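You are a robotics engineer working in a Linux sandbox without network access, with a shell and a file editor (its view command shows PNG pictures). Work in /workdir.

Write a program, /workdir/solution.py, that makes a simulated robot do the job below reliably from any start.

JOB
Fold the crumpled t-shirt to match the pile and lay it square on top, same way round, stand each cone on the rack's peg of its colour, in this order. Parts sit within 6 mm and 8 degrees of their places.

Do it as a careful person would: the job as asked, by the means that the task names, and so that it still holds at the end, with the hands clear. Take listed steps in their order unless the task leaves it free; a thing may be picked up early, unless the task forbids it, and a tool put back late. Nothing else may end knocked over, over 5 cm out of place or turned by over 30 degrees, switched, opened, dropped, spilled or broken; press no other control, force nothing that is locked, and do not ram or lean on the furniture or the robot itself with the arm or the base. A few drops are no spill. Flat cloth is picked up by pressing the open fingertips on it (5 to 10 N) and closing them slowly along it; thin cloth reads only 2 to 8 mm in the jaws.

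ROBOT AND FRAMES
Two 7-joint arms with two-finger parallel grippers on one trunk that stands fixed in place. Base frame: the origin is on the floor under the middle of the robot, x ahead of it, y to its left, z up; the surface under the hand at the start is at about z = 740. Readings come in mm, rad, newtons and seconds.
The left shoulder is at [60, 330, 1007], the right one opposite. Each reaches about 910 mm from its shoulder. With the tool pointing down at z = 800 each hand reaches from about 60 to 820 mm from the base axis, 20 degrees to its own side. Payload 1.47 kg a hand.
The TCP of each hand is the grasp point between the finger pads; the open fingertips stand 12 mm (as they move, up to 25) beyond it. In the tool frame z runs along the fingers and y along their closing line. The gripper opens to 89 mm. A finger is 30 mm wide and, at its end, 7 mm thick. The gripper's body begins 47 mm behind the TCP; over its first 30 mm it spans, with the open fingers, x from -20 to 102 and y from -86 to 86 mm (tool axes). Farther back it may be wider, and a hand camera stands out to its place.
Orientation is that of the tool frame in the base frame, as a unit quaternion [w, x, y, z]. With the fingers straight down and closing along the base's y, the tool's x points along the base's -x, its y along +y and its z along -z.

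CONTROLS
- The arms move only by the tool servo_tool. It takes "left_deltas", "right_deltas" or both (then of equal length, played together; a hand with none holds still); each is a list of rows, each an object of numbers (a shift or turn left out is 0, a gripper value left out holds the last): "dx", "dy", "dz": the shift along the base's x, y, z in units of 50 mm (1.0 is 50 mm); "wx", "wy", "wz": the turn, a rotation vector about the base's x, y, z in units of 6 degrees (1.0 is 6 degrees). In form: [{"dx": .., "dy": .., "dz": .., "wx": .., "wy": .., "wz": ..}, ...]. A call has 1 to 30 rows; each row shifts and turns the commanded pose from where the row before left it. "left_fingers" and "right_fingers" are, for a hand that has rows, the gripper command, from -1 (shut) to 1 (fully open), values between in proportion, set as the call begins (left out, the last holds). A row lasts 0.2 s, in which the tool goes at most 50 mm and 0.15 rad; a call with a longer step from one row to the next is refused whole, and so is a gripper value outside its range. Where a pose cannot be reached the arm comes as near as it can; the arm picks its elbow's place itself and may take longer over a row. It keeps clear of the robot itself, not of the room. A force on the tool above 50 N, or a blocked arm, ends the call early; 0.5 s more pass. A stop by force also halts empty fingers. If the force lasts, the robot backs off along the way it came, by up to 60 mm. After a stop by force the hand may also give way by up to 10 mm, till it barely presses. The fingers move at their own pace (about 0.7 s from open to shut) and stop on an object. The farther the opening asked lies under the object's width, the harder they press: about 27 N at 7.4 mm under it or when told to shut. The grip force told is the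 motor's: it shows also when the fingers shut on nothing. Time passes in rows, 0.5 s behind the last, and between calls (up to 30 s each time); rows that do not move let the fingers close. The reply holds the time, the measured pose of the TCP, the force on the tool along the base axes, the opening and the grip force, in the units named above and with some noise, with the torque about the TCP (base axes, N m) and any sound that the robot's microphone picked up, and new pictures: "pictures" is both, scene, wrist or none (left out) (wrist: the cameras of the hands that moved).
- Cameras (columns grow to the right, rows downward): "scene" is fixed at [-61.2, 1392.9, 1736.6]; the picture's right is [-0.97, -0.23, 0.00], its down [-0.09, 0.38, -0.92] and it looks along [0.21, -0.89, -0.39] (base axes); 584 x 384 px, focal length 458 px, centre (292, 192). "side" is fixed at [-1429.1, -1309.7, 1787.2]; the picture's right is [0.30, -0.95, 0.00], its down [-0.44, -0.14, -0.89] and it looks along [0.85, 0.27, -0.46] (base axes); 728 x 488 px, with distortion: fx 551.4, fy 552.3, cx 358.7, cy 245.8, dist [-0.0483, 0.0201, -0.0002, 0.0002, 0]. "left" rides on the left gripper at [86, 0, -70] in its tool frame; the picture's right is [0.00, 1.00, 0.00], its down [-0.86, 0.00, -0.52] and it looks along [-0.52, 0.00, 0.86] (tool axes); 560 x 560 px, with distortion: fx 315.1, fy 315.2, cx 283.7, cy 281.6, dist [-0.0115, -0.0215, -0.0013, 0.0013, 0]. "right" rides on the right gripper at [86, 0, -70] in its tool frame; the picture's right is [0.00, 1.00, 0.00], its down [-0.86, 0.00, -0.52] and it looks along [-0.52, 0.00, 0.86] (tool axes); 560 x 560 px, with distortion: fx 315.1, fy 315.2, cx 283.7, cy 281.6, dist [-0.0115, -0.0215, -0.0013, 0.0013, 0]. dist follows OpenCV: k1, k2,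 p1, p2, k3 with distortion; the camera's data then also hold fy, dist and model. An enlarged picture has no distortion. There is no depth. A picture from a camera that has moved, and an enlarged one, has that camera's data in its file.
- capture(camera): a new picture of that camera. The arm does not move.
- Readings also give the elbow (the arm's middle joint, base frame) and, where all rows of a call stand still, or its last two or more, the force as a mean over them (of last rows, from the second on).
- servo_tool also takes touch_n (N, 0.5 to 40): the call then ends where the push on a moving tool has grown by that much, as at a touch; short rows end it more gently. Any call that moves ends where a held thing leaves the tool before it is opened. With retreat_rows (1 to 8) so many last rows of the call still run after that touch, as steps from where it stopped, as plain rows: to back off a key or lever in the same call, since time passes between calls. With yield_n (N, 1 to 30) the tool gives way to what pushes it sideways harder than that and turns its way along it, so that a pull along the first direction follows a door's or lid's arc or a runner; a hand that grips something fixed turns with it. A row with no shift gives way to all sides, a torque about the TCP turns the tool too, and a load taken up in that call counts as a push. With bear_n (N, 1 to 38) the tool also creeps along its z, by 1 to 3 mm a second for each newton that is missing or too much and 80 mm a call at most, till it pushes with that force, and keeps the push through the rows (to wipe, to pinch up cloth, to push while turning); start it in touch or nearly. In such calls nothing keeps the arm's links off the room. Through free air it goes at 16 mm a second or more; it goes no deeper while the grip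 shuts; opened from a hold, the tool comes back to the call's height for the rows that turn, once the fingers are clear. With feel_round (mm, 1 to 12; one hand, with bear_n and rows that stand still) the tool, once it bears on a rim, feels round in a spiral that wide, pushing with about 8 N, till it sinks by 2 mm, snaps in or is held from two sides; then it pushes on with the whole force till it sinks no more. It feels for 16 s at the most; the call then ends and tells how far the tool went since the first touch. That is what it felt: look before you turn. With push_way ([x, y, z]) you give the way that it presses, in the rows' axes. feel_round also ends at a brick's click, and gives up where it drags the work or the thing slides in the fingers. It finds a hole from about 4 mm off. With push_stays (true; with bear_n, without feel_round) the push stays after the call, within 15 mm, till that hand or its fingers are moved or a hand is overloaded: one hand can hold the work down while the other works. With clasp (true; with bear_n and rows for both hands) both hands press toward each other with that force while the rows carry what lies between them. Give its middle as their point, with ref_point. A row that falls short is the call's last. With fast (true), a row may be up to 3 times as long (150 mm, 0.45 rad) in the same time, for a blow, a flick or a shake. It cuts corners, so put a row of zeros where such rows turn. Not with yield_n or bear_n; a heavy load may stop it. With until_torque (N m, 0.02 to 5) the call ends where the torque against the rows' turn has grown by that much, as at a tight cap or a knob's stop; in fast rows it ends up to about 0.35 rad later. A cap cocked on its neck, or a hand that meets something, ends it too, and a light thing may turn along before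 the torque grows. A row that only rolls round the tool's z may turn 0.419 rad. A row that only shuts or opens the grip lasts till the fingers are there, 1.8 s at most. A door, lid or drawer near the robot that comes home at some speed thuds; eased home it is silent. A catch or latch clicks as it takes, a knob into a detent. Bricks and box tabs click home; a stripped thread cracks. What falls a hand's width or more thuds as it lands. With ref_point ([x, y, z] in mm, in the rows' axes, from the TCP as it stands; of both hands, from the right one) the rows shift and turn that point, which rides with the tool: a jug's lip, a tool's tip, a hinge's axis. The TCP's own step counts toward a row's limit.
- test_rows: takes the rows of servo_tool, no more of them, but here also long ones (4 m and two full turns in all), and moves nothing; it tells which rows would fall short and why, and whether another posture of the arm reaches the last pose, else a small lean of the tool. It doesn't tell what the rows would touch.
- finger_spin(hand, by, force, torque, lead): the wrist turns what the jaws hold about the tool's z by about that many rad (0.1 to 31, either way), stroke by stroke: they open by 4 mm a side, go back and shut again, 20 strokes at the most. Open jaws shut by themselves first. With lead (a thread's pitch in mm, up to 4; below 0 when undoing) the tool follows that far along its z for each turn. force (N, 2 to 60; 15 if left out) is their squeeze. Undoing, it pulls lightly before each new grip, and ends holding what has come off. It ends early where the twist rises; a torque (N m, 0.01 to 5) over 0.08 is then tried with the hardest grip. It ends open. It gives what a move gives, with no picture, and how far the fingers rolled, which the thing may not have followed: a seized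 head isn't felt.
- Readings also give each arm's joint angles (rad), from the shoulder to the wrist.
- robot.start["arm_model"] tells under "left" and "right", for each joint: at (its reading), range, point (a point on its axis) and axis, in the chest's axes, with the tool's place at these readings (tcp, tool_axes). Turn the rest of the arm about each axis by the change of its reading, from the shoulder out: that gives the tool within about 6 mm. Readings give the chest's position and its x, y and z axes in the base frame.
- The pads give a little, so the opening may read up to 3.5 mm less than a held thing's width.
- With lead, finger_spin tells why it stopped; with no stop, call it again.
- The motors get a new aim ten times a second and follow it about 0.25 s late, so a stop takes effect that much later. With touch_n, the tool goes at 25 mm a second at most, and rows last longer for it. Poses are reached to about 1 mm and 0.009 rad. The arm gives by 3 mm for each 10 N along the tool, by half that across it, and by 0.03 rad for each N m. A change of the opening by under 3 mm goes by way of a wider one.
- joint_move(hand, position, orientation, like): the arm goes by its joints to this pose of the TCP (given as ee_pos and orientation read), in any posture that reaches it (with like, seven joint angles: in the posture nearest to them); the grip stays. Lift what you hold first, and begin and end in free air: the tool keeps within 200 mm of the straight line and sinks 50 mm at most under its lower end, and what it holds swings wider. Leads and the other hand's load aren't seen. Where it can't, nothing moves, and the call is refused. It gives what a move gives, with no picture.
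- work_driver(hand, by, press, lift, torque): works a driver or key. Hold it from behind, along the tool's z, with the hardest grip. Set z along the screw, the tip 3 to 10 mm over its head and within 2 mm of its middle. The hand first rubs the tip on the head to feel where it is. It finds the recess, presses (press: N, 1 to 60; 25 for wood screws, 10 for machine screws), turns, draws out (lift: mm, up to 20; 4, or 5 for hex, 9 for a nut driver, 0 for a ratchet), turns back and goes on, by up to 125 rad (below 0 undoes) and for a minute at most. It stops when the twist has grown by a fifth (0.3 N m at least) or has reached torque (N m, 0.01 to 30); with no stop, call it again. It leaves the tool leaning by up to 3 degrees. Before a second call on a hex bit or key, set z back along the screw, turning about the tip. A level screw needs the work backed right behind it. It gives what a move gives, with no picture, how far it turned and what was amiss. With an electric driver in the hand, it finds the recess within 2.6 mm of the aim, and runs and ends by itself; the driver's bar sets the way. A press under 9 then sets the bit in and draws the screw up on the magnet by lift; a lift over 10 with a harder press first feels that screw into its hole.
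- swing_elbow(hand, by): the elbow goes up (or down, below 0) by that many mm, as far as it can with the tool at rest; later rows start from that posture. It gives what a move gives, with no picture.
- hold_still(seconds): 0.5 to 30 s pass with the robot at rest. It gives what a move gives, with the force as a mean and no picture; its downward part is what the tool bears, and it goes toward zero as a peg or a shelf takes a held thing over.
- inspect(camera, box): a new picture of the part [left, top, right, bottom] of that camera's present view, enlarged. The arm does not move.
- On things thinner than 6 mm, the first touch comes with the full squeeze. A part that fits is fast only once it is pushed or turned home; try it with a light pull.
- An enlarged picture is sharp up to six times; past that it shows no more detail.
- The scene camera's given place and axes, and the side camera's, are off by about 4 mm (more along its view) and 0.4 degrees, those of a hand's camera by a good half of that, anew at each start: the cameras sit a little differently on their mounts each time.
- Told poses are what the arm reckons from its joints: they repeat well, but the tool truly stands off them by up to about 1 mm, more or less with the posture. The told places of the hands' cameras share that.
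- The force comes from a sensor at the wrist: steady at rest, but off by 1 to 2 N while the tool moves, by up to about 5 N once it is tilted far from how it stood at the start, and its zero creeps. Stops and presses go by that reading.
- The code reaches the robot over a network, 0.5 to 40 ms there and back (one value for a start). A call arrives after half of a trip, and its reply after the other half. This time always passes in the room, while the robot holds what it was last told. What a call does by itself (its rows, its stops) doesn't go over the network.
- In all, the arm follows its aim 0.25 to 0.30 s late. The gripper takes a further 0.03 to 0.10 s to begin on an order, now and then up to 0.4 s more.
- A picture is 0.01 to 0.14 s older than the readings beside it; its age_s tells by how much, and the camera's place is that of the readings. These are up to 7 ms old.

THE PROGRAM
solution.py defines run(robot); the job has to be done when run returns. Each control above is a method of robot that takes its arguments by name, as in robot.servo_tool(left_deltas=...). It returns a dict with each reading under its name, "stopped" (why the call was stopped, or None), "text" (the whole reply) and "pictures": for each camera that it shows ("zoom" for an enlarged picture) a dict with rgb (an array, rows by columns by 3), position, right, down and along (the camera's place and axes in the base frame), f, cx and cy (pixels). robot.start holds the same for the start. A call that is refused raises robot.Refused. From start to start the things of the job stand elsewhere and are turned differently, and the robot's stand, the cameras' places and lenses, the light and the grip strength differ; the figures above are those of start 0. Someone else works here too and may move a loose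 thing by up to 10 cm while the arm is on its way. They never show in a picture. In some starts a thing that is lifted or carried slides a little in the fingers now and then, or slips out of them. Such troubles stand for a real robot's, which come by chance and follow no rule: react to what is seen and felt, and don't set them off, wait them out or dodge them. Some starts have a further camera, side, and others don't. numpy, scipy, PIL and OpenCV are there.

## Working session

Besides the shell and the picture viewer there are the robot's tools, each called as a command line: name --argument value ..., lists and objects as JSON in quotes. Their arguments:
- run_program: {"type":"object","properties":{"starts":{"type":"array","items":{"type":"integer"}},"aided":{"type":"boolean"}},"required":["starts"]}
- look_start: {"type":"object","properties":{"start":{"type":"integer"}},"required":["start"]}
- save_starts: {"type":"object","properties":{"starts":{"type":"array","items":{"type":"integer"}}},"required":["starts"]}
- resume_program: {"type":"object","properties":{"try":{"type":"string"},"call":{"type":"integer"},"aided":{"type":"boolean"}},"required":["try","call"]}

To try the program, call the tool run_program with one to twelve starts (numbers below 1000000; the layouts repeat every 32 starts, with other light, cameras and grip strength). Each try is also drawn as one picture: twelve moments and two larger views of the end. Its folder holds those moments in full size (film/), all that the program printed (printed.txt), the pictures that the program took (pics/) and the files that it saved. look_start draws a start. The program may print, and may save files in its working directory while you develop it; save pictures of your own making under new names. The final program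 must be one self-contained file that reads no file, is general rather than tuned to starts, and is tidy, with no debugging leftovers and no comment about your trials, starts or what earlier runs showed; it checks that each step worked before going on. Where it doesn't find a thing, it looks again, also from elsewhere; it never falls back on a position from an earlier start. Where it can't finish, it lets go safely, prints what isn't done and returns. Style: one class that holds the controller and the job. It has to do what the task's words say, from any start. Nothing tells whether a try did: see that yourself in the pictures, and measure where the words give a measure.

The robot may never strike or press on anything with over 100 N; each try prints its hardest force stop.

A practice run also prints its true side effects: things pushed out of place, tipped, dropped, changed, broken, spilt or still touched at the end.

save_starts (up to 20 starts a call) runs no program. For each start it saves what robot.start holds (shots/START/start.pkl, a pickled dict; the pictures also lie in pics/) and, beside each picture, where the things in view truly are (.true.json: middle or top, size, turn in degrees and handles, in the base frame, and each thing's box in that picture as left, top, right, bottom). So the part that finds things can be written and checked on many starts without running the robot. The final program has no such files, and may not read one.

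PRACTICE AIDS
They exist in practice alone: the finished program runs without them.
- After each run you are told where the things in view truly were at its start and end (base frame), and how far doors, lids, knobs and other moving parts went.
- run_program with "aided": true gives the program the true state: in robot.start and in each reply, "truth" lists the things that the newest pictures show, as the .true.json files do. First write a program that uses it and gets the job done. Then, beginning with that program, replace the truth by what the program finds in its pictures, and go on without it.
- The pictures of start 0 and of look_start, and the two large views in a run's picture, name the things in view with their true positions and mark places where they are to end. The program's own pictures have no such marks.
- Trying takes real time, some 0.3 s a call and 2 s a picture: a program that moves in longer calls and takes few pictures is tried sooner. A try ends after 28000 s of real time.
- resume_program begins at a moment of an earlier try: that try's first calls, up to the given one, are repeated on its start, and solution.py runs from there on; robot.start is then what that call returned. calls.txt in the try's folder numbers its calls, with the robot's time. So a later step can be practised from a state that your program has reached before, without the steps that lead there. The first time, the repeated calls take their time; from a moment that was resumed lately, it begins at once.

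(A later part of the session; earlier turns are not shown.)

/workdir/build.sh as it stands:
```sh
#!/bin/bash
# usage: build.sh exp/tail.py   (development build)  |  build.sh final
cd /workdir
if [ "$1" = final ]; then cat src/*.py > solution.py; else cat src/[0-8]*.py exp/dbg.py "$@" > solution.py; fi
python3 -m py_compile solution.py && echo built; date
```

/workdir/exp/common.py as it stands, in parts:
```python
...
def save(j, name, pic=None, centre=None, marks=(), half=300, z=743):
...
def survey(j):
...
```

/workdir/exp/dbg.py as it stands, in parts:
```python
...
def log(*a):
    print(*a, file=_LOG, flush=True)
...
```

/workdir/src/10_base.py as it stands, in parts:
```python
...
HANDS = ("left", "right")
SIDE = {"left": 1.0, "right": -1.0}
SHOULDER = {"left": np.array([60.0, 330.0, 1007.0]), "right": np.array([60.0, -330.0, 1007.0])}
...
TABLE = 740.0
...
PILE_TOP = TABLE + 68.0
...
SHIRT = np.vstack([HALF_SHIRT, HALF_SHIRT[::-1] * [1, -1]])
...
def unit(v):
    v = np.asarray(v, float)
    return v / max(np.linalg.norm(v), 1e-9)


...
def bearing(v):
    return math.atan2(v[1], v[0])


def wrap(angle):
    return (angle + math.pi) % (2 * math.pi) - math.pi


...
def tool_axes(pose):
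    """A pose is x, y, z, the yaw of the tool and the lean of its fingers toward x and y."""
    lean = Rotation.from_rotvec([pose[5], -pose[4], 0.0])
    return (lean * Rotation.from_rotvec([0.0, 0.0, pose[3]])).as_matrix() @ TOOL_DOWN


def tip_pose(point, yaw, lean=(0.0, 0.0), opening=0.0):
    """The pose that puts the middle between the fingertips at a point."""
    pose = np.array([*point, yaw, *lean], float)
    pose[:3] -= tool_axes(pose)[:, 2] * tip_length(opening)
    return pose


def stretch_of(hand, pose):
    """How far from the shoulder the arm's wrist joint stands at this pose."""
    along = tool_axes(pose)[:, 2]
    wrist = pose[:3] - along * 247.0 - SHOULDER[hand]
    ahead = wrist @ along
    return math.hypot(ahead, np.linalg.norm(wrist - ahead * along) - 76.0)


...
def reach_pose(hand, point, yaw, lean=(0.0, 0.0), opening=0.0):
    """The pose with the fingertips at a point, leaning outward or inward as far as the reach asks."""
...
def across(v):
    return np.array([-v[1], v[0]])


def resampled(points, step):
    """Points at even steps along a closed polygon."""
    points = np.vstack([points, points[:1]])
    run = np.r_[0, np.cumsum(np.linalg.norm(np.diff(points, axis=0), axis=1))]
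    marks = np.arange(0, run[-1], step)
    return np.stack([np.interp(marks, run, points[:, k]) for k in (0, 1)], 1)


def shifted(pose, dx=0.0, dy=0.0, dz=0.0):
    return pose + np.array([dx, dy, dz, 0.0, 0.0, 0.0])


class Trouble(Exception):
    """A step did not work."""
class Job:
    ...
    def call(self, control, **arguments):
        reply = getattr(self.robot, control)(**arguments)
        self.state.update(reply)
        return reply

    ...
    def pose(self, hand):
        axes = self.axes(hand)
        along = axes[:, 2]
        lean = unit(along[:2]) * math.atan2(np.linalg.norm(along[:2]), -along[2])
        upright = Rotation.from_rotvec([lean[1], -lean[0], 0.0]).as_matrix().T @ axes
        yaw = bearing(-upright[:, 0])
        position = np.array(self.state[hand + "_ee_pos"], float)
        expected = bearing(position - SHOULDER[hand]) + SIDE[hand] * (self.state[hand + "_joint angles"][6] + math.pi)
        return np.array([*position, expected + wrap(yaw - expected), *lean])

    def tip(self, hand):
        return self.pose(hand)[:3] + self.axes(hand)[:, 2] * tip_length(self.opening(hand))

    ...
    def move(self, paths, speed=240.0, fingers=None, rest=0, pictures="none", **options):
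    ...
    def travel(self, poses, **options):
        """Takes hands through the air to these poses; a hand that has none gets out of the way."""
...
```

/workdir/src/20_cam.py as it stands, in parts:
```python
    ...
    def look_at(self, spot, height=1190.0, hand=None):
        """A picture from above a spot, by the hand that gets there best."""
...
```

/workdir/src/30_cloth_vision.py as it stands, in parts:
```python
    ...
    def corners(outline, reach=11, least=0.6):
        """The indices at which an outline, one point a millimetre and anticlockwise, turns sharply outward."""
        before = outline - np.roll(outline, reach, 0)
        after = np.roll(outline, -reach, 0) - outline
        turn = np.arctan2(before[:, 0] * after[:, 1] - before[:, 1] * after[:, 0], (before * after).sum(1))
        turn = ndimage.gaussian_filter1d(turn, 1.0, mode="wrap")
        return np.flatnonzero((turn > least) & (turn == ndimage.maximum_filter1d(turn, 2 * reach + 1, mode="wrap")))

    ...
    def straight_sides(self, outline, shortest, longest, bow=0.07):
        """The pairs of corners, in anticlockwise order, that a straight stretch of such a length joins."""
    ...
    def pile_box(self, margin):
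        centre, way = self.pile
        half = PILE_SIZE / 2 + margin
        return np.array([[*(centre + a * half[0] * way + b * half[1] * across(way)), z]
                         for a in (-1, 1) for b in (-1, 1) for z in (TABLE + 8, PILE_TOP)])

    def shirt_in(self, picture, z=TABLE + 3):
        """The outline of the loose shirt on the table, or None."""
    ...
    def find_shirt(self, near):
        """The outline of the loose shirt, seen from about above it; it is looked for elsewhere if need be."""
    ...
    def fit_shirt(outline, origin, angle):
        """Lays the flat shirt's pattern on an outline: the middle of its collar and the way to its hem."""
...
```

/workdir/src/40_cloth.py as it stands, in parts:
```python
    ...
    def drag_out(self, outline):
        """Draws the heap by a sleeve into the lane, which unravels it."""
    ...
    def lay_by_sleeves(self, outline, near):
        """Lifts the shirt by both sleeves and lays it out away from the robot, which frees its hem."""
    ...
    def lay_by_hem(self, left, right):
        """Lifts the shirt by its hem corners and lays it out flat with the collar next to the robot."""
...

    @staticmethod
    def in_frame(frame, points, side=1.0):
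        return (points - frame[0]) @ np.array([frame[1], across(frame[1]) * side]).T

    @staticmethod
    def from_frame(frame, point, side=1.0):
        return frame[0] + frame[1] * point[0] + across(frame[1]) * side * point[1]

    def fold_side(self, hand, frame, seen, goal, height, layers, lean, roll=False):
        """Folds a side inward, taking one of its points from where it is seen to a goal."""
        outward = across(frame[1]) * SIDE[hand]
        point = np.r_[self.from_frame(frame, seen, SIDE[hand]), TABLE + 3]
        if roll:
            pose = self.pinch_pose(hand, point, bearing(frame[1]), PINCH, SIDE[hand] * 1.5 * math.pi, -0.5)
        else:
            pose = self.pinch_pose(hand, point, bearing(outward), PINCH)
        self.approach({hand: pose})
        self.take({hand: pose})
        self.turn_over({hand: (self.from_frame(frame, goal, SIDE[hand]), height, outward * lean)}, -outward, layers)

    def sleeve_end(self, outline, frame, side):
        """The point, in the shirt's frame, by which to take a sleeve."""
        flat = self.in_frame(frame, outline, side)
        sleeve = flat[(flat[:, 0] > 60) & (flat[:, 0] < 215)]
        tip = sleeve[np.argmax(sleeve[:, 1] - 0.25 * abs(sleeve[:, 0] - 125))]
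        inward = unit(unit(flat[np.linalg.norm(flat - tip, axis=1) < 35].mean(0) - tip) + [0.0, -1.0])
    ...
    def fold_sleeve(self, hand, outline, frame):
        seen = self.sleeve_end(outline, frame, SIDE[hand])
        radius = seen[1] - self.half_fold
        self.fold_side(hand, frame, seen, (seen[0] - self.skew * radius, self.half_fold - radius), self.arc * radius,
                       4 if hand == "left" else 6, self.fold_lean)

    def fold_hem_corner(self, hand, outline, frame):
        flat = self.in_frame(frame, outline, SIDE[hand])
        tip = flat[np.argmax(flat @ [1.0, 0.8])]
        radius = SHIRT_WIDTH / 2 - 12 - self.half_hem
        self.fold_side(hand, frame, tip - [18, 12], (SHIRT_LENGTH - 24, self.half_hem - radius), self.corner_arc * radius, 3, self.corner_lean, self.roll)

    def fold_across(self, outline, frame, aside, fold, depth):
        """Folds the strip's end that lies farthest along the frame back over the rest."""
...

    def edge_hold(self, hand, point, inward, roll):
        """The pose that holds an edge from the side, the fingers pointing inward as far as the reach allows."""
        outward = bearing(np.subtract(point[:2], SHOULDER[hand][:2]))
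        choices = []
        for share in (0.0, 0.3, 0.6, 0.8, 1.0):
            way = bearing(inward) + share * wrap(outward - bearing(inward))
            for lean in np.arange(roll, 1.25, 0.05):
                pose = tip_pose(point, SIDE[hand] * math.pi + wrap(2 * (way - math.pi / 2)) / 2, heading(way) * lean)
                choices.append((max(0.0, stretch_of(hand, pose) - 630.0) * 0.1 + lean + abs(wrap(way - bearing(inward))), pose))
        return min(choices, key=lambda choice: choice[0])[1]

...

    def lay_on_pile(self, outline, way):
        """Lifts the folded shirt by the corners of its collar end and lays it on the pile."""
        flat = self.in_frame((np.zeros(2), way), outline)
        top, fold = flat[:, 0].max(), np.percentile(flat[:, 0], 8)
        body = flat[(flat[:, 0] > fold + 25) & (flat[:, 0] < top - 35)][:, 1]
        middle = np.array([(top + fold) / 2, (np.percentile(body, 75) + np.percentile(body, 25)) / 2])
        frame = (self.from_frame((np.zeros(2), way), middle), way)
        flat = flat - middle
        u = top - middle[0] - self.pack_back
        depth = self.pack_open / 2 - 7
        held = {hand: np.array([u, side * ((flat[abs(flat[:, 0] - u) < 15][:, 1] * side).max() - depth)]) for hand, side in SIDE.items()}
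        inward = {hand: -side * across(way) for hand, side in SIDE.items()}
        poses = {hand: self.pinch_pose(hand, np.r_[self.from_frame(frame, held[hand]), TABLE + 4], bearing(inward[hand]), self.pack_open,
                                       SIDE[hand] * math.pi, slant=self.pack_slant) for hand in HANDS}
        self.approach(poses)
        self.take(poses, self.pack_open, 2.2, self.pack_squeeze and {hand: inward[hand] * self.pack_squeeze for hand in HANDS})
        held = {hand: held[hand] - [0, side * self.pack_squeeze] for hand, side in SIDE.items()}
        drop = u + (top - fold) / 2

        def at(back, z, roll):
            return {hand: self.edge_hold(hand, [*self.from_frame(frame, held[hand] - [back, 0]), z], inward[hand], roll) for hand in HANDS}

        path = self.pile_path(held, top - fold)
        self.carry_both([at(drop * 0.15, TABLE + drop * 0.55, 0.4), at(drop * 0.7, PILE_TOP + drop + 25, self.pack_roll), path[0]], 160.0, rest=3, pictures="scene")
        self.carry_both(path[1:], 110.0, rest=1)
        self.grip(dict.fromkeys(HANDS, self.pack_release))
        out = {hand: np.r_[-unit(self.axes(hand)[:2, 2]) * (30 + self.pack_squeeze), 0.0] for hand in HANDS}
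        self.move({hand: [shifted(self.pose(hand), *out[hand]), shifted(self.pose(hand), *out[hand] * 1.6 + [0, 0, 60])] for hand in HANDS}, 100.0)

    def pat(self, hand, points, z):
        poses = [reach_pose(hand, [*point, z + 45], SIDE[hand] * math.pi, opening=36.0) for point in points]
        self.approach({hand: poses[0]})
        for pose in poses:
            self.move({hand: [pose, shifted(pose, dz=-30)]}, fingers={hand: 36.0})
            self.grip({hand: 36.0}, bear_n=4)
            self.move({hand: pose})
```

```bash
cd /workdir && python3 - <<'E'
p='src/10_base.py'; s=open(p).read()
s=s.replace('''def tip_pose(''','''def attitude(axes, near):
    """The yaw, taken next to a given one, and the lean of a tool with these axes."""
    along = axes[:, 2]
    lean = unit(along[:2]) * math.atan2(np.linalg.norm(along[:2]), -along[2])
    upright = Rotation.from_rotvec([lean[1], -lean[0], 0.0]).as_matrix().T @ axes
    return near + wrap(bearing(-upright[:, 0]) - near), lean


def tip_pose(''',1)
s=s.replace('''        axes = self.axes(hand)
        along = axes[:, 2]
        lean = unit(along[:2]) * math.atan2(np.linalg.norm(along[:2]), -along[2])
        upright = Rotation.from_rotvec([lean[1], -lean[0], 0.0]).as_matrix().T @ axes
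        yaw = bearing(-upright[:, 0])
        position''','''        position''')
s=s.replace('''        return np.array([*position, expected + wrap(yaw - expected), *lean])''','''        yaw, lean = attitude(self.axes(hand), expected)
        return np.array([*position, yaw, *lean])''')
open(p,'w').write(s)
p='src/40_cloth.py'; s=open(p).read()
a=s.index('    def edge_hold'); b=s.index('    def lay_on_pile')
s=s[:a]+'''    @staticmethod
    def edge_hold(hand, point, inward, roll, pitch=0.0):
        """The pose that holds a side edge, the fingers rolled inward and pitched forward as far as the reach allows."""
        outward = unit(np.subtract(point[:2], SHOULDER[hand][:2]))
        yaw = SIDE[hand] * math.pi + wrap(2 * (bearing(inward) - math.pi / 2)) / 2
        axes = tool_axes([0, 0, 0, yaw, *(inward * roll)])
        yaw, lean = attitude(Rotation.from_rotvec([*(inward * SIDE[hand] * pitch), 0.0]).as_matrix() @ axes, yaw)
        for share in np.arange(0.0, 1.01, 0.04):
            pose = tip_pose(point, yaw, lean + share * (outward * 1.1 - lean))
            if stretch_of(hand, pose) < 630.0:
                return pose
        return shifted(pose, *(outward * min(0.0, 646.0 - stretch_of(hand, pose))))

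    def pile_path(self, held, length):
        """Stations that take the folded shirt, hanging by points in its own frame, down onto the pile."""
        centre, ahead = self.pile
        drop = length / 2 + held["left"][0]

        def at(back, z):
            return {hand: self.edge_hold(hand, [*self.from_frame(self.pile, held[hand] - [back, 0]), PILE_TOP + z],
                                         -SIDE[hand] * across(ahead), self.pack_roll, self.pack_pitch) for hand in HANDS}

        return [at(drop + self.overshoot, drop + 30), at(drop * 0.8, drop * 0.85), at(drop * 0.45, drop * 0.6), at(12, 55), at(0, self.pack_z)]

'''+s[b:]
s=s.replace("out = {hand: np.r_[-unit(self.axes(hand)[:2, 2]) * (30 + self.pack_squeeze), 0.0] for hand in HANDS}","out = {hand: np.r_[side * across(self.pile[1]) * (30 + self.pack_squeeze), 0.0] for hand, side in SIDE.items()}")
s=s.replace('''        self.move({hand: [shifted(self.pose(hand), *out[hand]), shifted(self.pose(hand), *out[hand] * 1.6 + [0, 0, 60])] for hand in HANDS}, 100.0)''',
'''        self.move({hand: [shifted(self.pose(hand), *out[hand]), shifted(self.pose(hand), *out[hand] * 1.6 + [0, 0, 60]),
                          self.edge_hold(hand, self.tip(hand) + out[hand] * 2 + [0, 0, 170], -unit(out[hand][:2]), 0.3)] for hand in HANDS}, 100.0)''')
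s=s.replace("(seen[0] - self.skew * radius, self.half_fold - radius)","(seen[0] - self.skew * radius, self.half_fold - radius - self.extra_pull)")
open(p,'w').write(s)
E
cat > exp/e11.py <<'E'
STARTS = {5: [481, 430], 8: [457, 350], 9: [369, 164], 11: [350, 471], 14: [420, 408], 22: [417, 324], 2: [428, 299], 17: [453, 357], 30: [378, 578], 12: [430, 485], 24: [494, 258], 13: [417, 111]}
def side_view(j, name):
    j.travel({'left': reach_pose('left', [j.pile[0][0], j.pile[0][1] - 240, 860], 0.5 * math.pi, (0, 0.45))})
    cv2.imwrite(name + '.png', j.call('capture', camera='left')['pictures']['left']['rgb'][::-1, ::-1, ::-1][100:400, 130:430])
def run(robot):
    j = Job(robot)
    first = survey(j)
    var = int(np.argmin([np.linalg.norm(j.pile[0] - p) for p in STARTS.values()]))
    pick = lambda *v: v[var % len(v)]
    j.drag_lift, j.twist, j.sweep = 200, 1.3, pick(50, 70)
    j.hem_depth, j.hem_open = pick((8, 24), (11, 30), (8, 24), (9, 30))
    j.half_fold, j.half_hem = 97, pick(86, 90)
    j.skew = pick(0.1, 0.0, 0.1)
    j.extra_pull = pick(0, 0, 0, 12, 12, 12)
    j.arc = 0.7
    j.corner_arc, j.corner_lean, j.roll = 0.8, 0.7, 0
    j.hem_arc = pick(0.65, 0.55)
    j.pack_open = pick(36, 44, 44)
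    j.pack_slant = pick(0.22, 0.22, 0.35, 0.35)
    j.pack_squeeze = pick(0, 0, 0, 12, 12, 12)
    j.pack_back = pick(50, 56)
    j.pack_roll = pick(0.7, 0.7, 0.7, 0.7, 1.0)
    j.pack_pitch = pick(0.0, 0.4, 0.4)
    j.overshoot, j.pack_z, j.pack_release = 10, 16, pick(20, 28)
    patting = pick(0, 1, 1, 0)
    log('variant', var, {k: v for k, v in vars(j).items() if k.startswith(('pack', 'hem', 'extra', 'half', 'skew'))}, patting)
    try:
        o = j.shirt_in(first)
        goal = j.drag_out(j.find_shirt(o.mean(0)))
        o = j.find_shirt(goal + [220, 170]); save(j, 'b_drag', centre=(o.min(0) + o.max(0)) / 2, marks=o[j.corners(o)])
        spot = [j.edge + 255, j.lane]
        for attempt in range(2):
            j.lay_by_sleeves(o, goal)
            o = j.find_shirt(spot); save(j, 'c_lay1' + 'b' * attempt, marks=o[j.corners(o)])
            hems = j.straight_sides(o, 270, 325)
            if hems: break
            goal = o[np.argmin(o[:, 1])]
        else:
            raise Trouble('no hem')
        left, right = min(hems, key=lambda h: h[0][0] + h[1][0])
        collar = j.lay_by_hem(left, right)
        o = j.find_shirt(spot)
        frame = j.fit_shirt(o, collar, 0.0)
        save(j, 'd_lay2', marks=frame[0] + resampled(SHIRT, 8) @ np.array([frame[1], across(frame[1])]))
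        box = frame[0] + resampled(np.array([[0, -94], [0, 94], [429, 94], [429, -94]]), 10) @ np.array([frame[1], across(frame[1])])
        log('frame', frame)
        j.fold_lean, j.stroke = pick(0.4, 0.9, 0.9, 0.4, 0.9), pick(18, 35)
        for h in HANDS: j.fold_sleeve(h, o, frame)
        o = j.find_shirt(spot); save(j, 'e_half', marks=box)
        j.stroke = 18
        for h in HANDS: j.fold_hem_corner(h, o, frame)
        o = j.find_shirt(spot); save(j, 'f_sides', marks=box)
        if patting:
            j.pat('right', [j.from_frame(frame, p) for p in ((135, 0), (105, 30), (105, -30))], TABLE + 15)
            o = j.find_shirt(spot); save(j, 'f_pat', marks=box)
        j.fold_across(o, (frame[0], -frame[1]), 70, -230, 19)
        mid = frame[0] + frame[1] * 355
        o = j.shirt_in(j.look_at(mid), TABLE + 14); save(j, 'g_pack', marks=box, centre=mid, half=170, z=754)
        j.lay_on_pile(o, frame[1])
        marks = resampled(j.pile_box(0)[[0, 2, 6, 4], :2], 10)
        j.look_at(j.pile[0], hand='left'); save(j, 'h_pile', centre=j.pile[0], half=170, z=PILE_TOP + 14, marks=marks)
        side_view(j, 'i_side')
    except Trouble as e:
        log('TROUBLE', e); print(e)
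E
./build.sh exp/common.py exp/e11.py && ls runs/014_start24/pics/*_{left,right}.png | xargs -n1 basename | tr '\n' ' '; sed -n 1,200p dev/mock.py | grep -n "argv" ; python3 dev/mock.py runs/014_start24 004 006 020 040 060 082 106 106 120 135 139 | head -5; tail -22 /tmp/mock/log.txt | cut -c1-200 | sed 's/ F[-0-9,]* J[-0-9.,]*//g'
```

```text
built
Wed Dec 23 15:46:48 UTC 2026
000_left.png 000_right.png 001_left.png 001_right.png 004_left.png 006_left.png 020_right.png 040_right.png 060_right.png 082_right.png 106_right.png 120_right.png 135_left.png 139_left.png 4:run=os.path.abspath(sys.argv[1]); seq=sys.argv[2:]
#1 se9 t4 | L 520,350,1190 y180 l15,-0 w88.8 | R 520,-450,1190 y-180 l15,0 w88.8  ['']
#2 se4 t5 | L 432,260,1190 y180 l15,-0 w89.0 | R 300,-620,1100 y-214 l-0,0 w88.8  ['']
#3 ca0 t5  ['']
pile (array([496.06994629, 257.1932373 ]), array([0.99952709, 0.03075065])) edge 353.3 lane -90.78302239225695 -60.78302239225695 -90.78302239225695
variant 10 {'hem_depth': 8, 'hem_open': 24, 'half_fold': 97, 'half_hem': 86, 'skew': 0.0, 'extra_pull': 12, 'hem_arc': 0.65, 'pack_open': 44, 'pack_slant': 0.35, 'pack_squeeze': 12, 'pack_back': 50, '
#4 se3 t6 | L 676,306,1190 y180 l15,0 w89.0  ['']
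#5 ca0 t6  ['']
#6 se4 t7 | L 832,200,992 y208 l25,-4 w89.0  ['']
#7 se7 t8 | L 841,197,771 y208 l25,13 w24.0  ['']
#8 se2 t8 | L 841,197,771 y208 l25,13 w24.0  ['']
#9 se1 t9 | L 841,197,771 y208 l25,13 w2.5  ['']
#10 se3 t9 | L 841,197,785 y208 l25,13 w2.5  ['']
#11 se30 t15 | L 473,-201,769 y50 l-0,-0 w2.5  ['']
#12 se1 t15 | L 473,-201,769 y50 l-0,-0 w16.0  ['']
#13 se7 t17 | L 452,-216,939 y50 l-0,-0 w16.0  ['']
#14 se10 t19 | L 300,620,1100 y214 l0,0 w16.0  ['']
#15 se8 t22 | L 300,620,1100 y214 l0,0 w16.0 | R 603,-45,1190 y-180 l15,-0 w89.0  ['']Traceback (most recent call last):
  File "/workdir/dev/mock.py", line 46, in <module>
    g['run'](Robot())
    ~~~~~~~~^^^^^^^^^
  File "/workdir/solution.py", line 852, in run
    o = j.find_shirt(goal + [220, 170]); save(j, 'b_drag', centre=(o.min(0) + o.max(0)) / 2, marks=o[j.corners(o)])
  File "/workdir/solution.py", line 367, in find_shirt
    outline = self.shirt_in(self.look_at(spot))
                            ~~~~~~~~~~~~^^^^^^
  File "/workdir/solution.py", line 802, in _look_dbg
    self.lastpic = _look(self, *a, **k)
                   ~~~~~^^^^^^^^^^^^^^^
  File "/workdir/solution.py", line 273, in look_at
    return self.call("capture", camera=hand)["pictures"][hand]
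           ~~~~~~~~~^^^^^^^^^^^^^^^^^^^^^^^^
  File "/workdir/solution.py", line 773, in _dbg_call
    r = _call(self, control, **a)
  File "/workdir/solution.py", line 133, in call
    reply = getattr(self.robot, control)(**arguments)
  File "/workdir/dev/mock.py", line 39, in capture
    return s.reply({camera:load(n if '_' in n else n+'_left')})
                           ~~~~^^^^^^^^^^^^^^^^^^^^^^^^^^^^^^
  File "/workdir/dev/mock.py", line 6, in load
    path=f'{run}/pics/{name}'; d=json.load(open(path+'.json')); d['rgb']=cv2.imread(path+'.png')[...,::-1].copy()
                                           ~~~~^^^^^^^^^^^^^^
FileNotFoundError: [Errno 2] No such file or directory: '/workdir/runs/014_start24/pics/020_left.json'
```

```bash
cd /workdir && sed -i "s|load(n if '_' in n else n+'_left')|load(n+'_left' if os.path.exists(f'{run}/pics/{n}_left.json') else n+'_right')|" dev/mock.py && sed -n 34,42p dev/mock.py; python3 dev/mock.py runs/014_start24 004 006 020 040 060 082 106 106 120 135 139 2>&1 | tail -5; tail -22 /tmp/mock/log.txt | cut -c1-200 | sed 's/ F[-0-9,]* J[-0-9.,]*//g'
```

```text
        if pictures=='wrist': pics={h:load('001_'+h) for h in('left','right')}
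        return s.reply(pics)
    def capture(s,camera):
        if camera in('scene','side'): return s.reply({camera:load('000_scene')})
        n=seq.pop(0) if len(seq)>1 else seq[0]
        return s.reply({camera:load(n+'_left' if os.path.exists(f'{run}/pics/{n}_left.json') else n+'_right')})
    def joint_move(s,hand,position,orientation,like=None):
        s.st[hand+'_ee_pos']=position; s.st[hand+'_orientation']=orientation; return s.reply()
    def __getattr__(s,n): return lambda **a: s.reply()
#104 se17 t149 | L 816,-7,788 y270 l27,-26 w2.5 | R 819,-165,788 y-270 l15,18 w2.5  ['']
#105 se1 t149 | L 816,-7,788 y270 l27,-26 w16.0 | R 819,-165,788 y-270 l15,18 w16.0  ['']
#106 se7 t152 | L 837,-6,956 y270 l33,-29 w16.0 | R 839,-166,957 y-270 l24,20 w16.0  ['']
#107 se10 t154 | L 300,620,1100 y214 l-0,-0 w16.0  ['']
#108 se5 t156 | L 300,620,1100 y214 l-0,-0 w16.0 | R 628,-109,1190 y-180 l15,-0 w89.0  ['']
#109 ca0 t156  ['']
== g_pack {'centre': [825.0, 309.0, 772.0], 'lies_open': 0.21, 'top_z': 851.0}
#110 se9 t160 | L 799,11,991 y180 l24,-21 w16.0 | R 805,-188,992 y-180 l17,21 w89.0  ['']
#111 se6 t162 | L 808,3,778 y180 l23,-20 w44.0 | R 812,-180,777 y-180 l12,20 w44.0  ['']
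#112 se2 t163 | L 808,3,778 y180 l23,-20 w44.0 | R 812,-180,777 y-180 l12,20 w44.0  ['']
#113 se1 t163 | L 808,-9,778 y180 l23,-20 w44.0 | R 812,-168,777 y-180 l12,20 w44.0  ['']
#114 se1 t164 | L 808,-9,778 y180 l23,-20 w2.5 | R 812,-168,777 y-180 l12,20 w2.5  ['']
#115 se3 t165 | L 808,-9,792 y180 l23,-20 w2.5 | R 812,-168,791 y-180 l12,20 w2.5  ['']
#116 se27 t176 | L 373,346,1012 y173 l20,-40 w2.5 | R 378,172,1012 y-170 l18,42 w2.5  ['']
#117 se15 t182 | L 539,351,841 y173 l20,-40 w2.5 | R 545,178,841 y-170 l18,42 w2.5  ['']
#118 se1 t182 | L 539,351,841 y173 l20,-40 w20.0 | R 545,178,841 y-170 l18,42 w20.0  ['']
#119 se13 t187 | L 545,427,1017 y182 l1,-17 w20.0 | R 554,103,1017 y-178 l-1,17 w20.0  ['']
#120 se9 t191 | L 432,257,1190 y180 l15,0 w89.0 | R 300,-620,1100 y-214 l-0,0 w20.0  ['']
#121 ca0 t191  ['']
== h_pile {'centre': [825.0, 309.0, 772.0], 'lies_open': 0.21, 'top_z': 851.0}
#122 se6 t192 | L 496,7,882 y90 l0,26 w89.0  ['']
#123 ca0 t192  ['']
```

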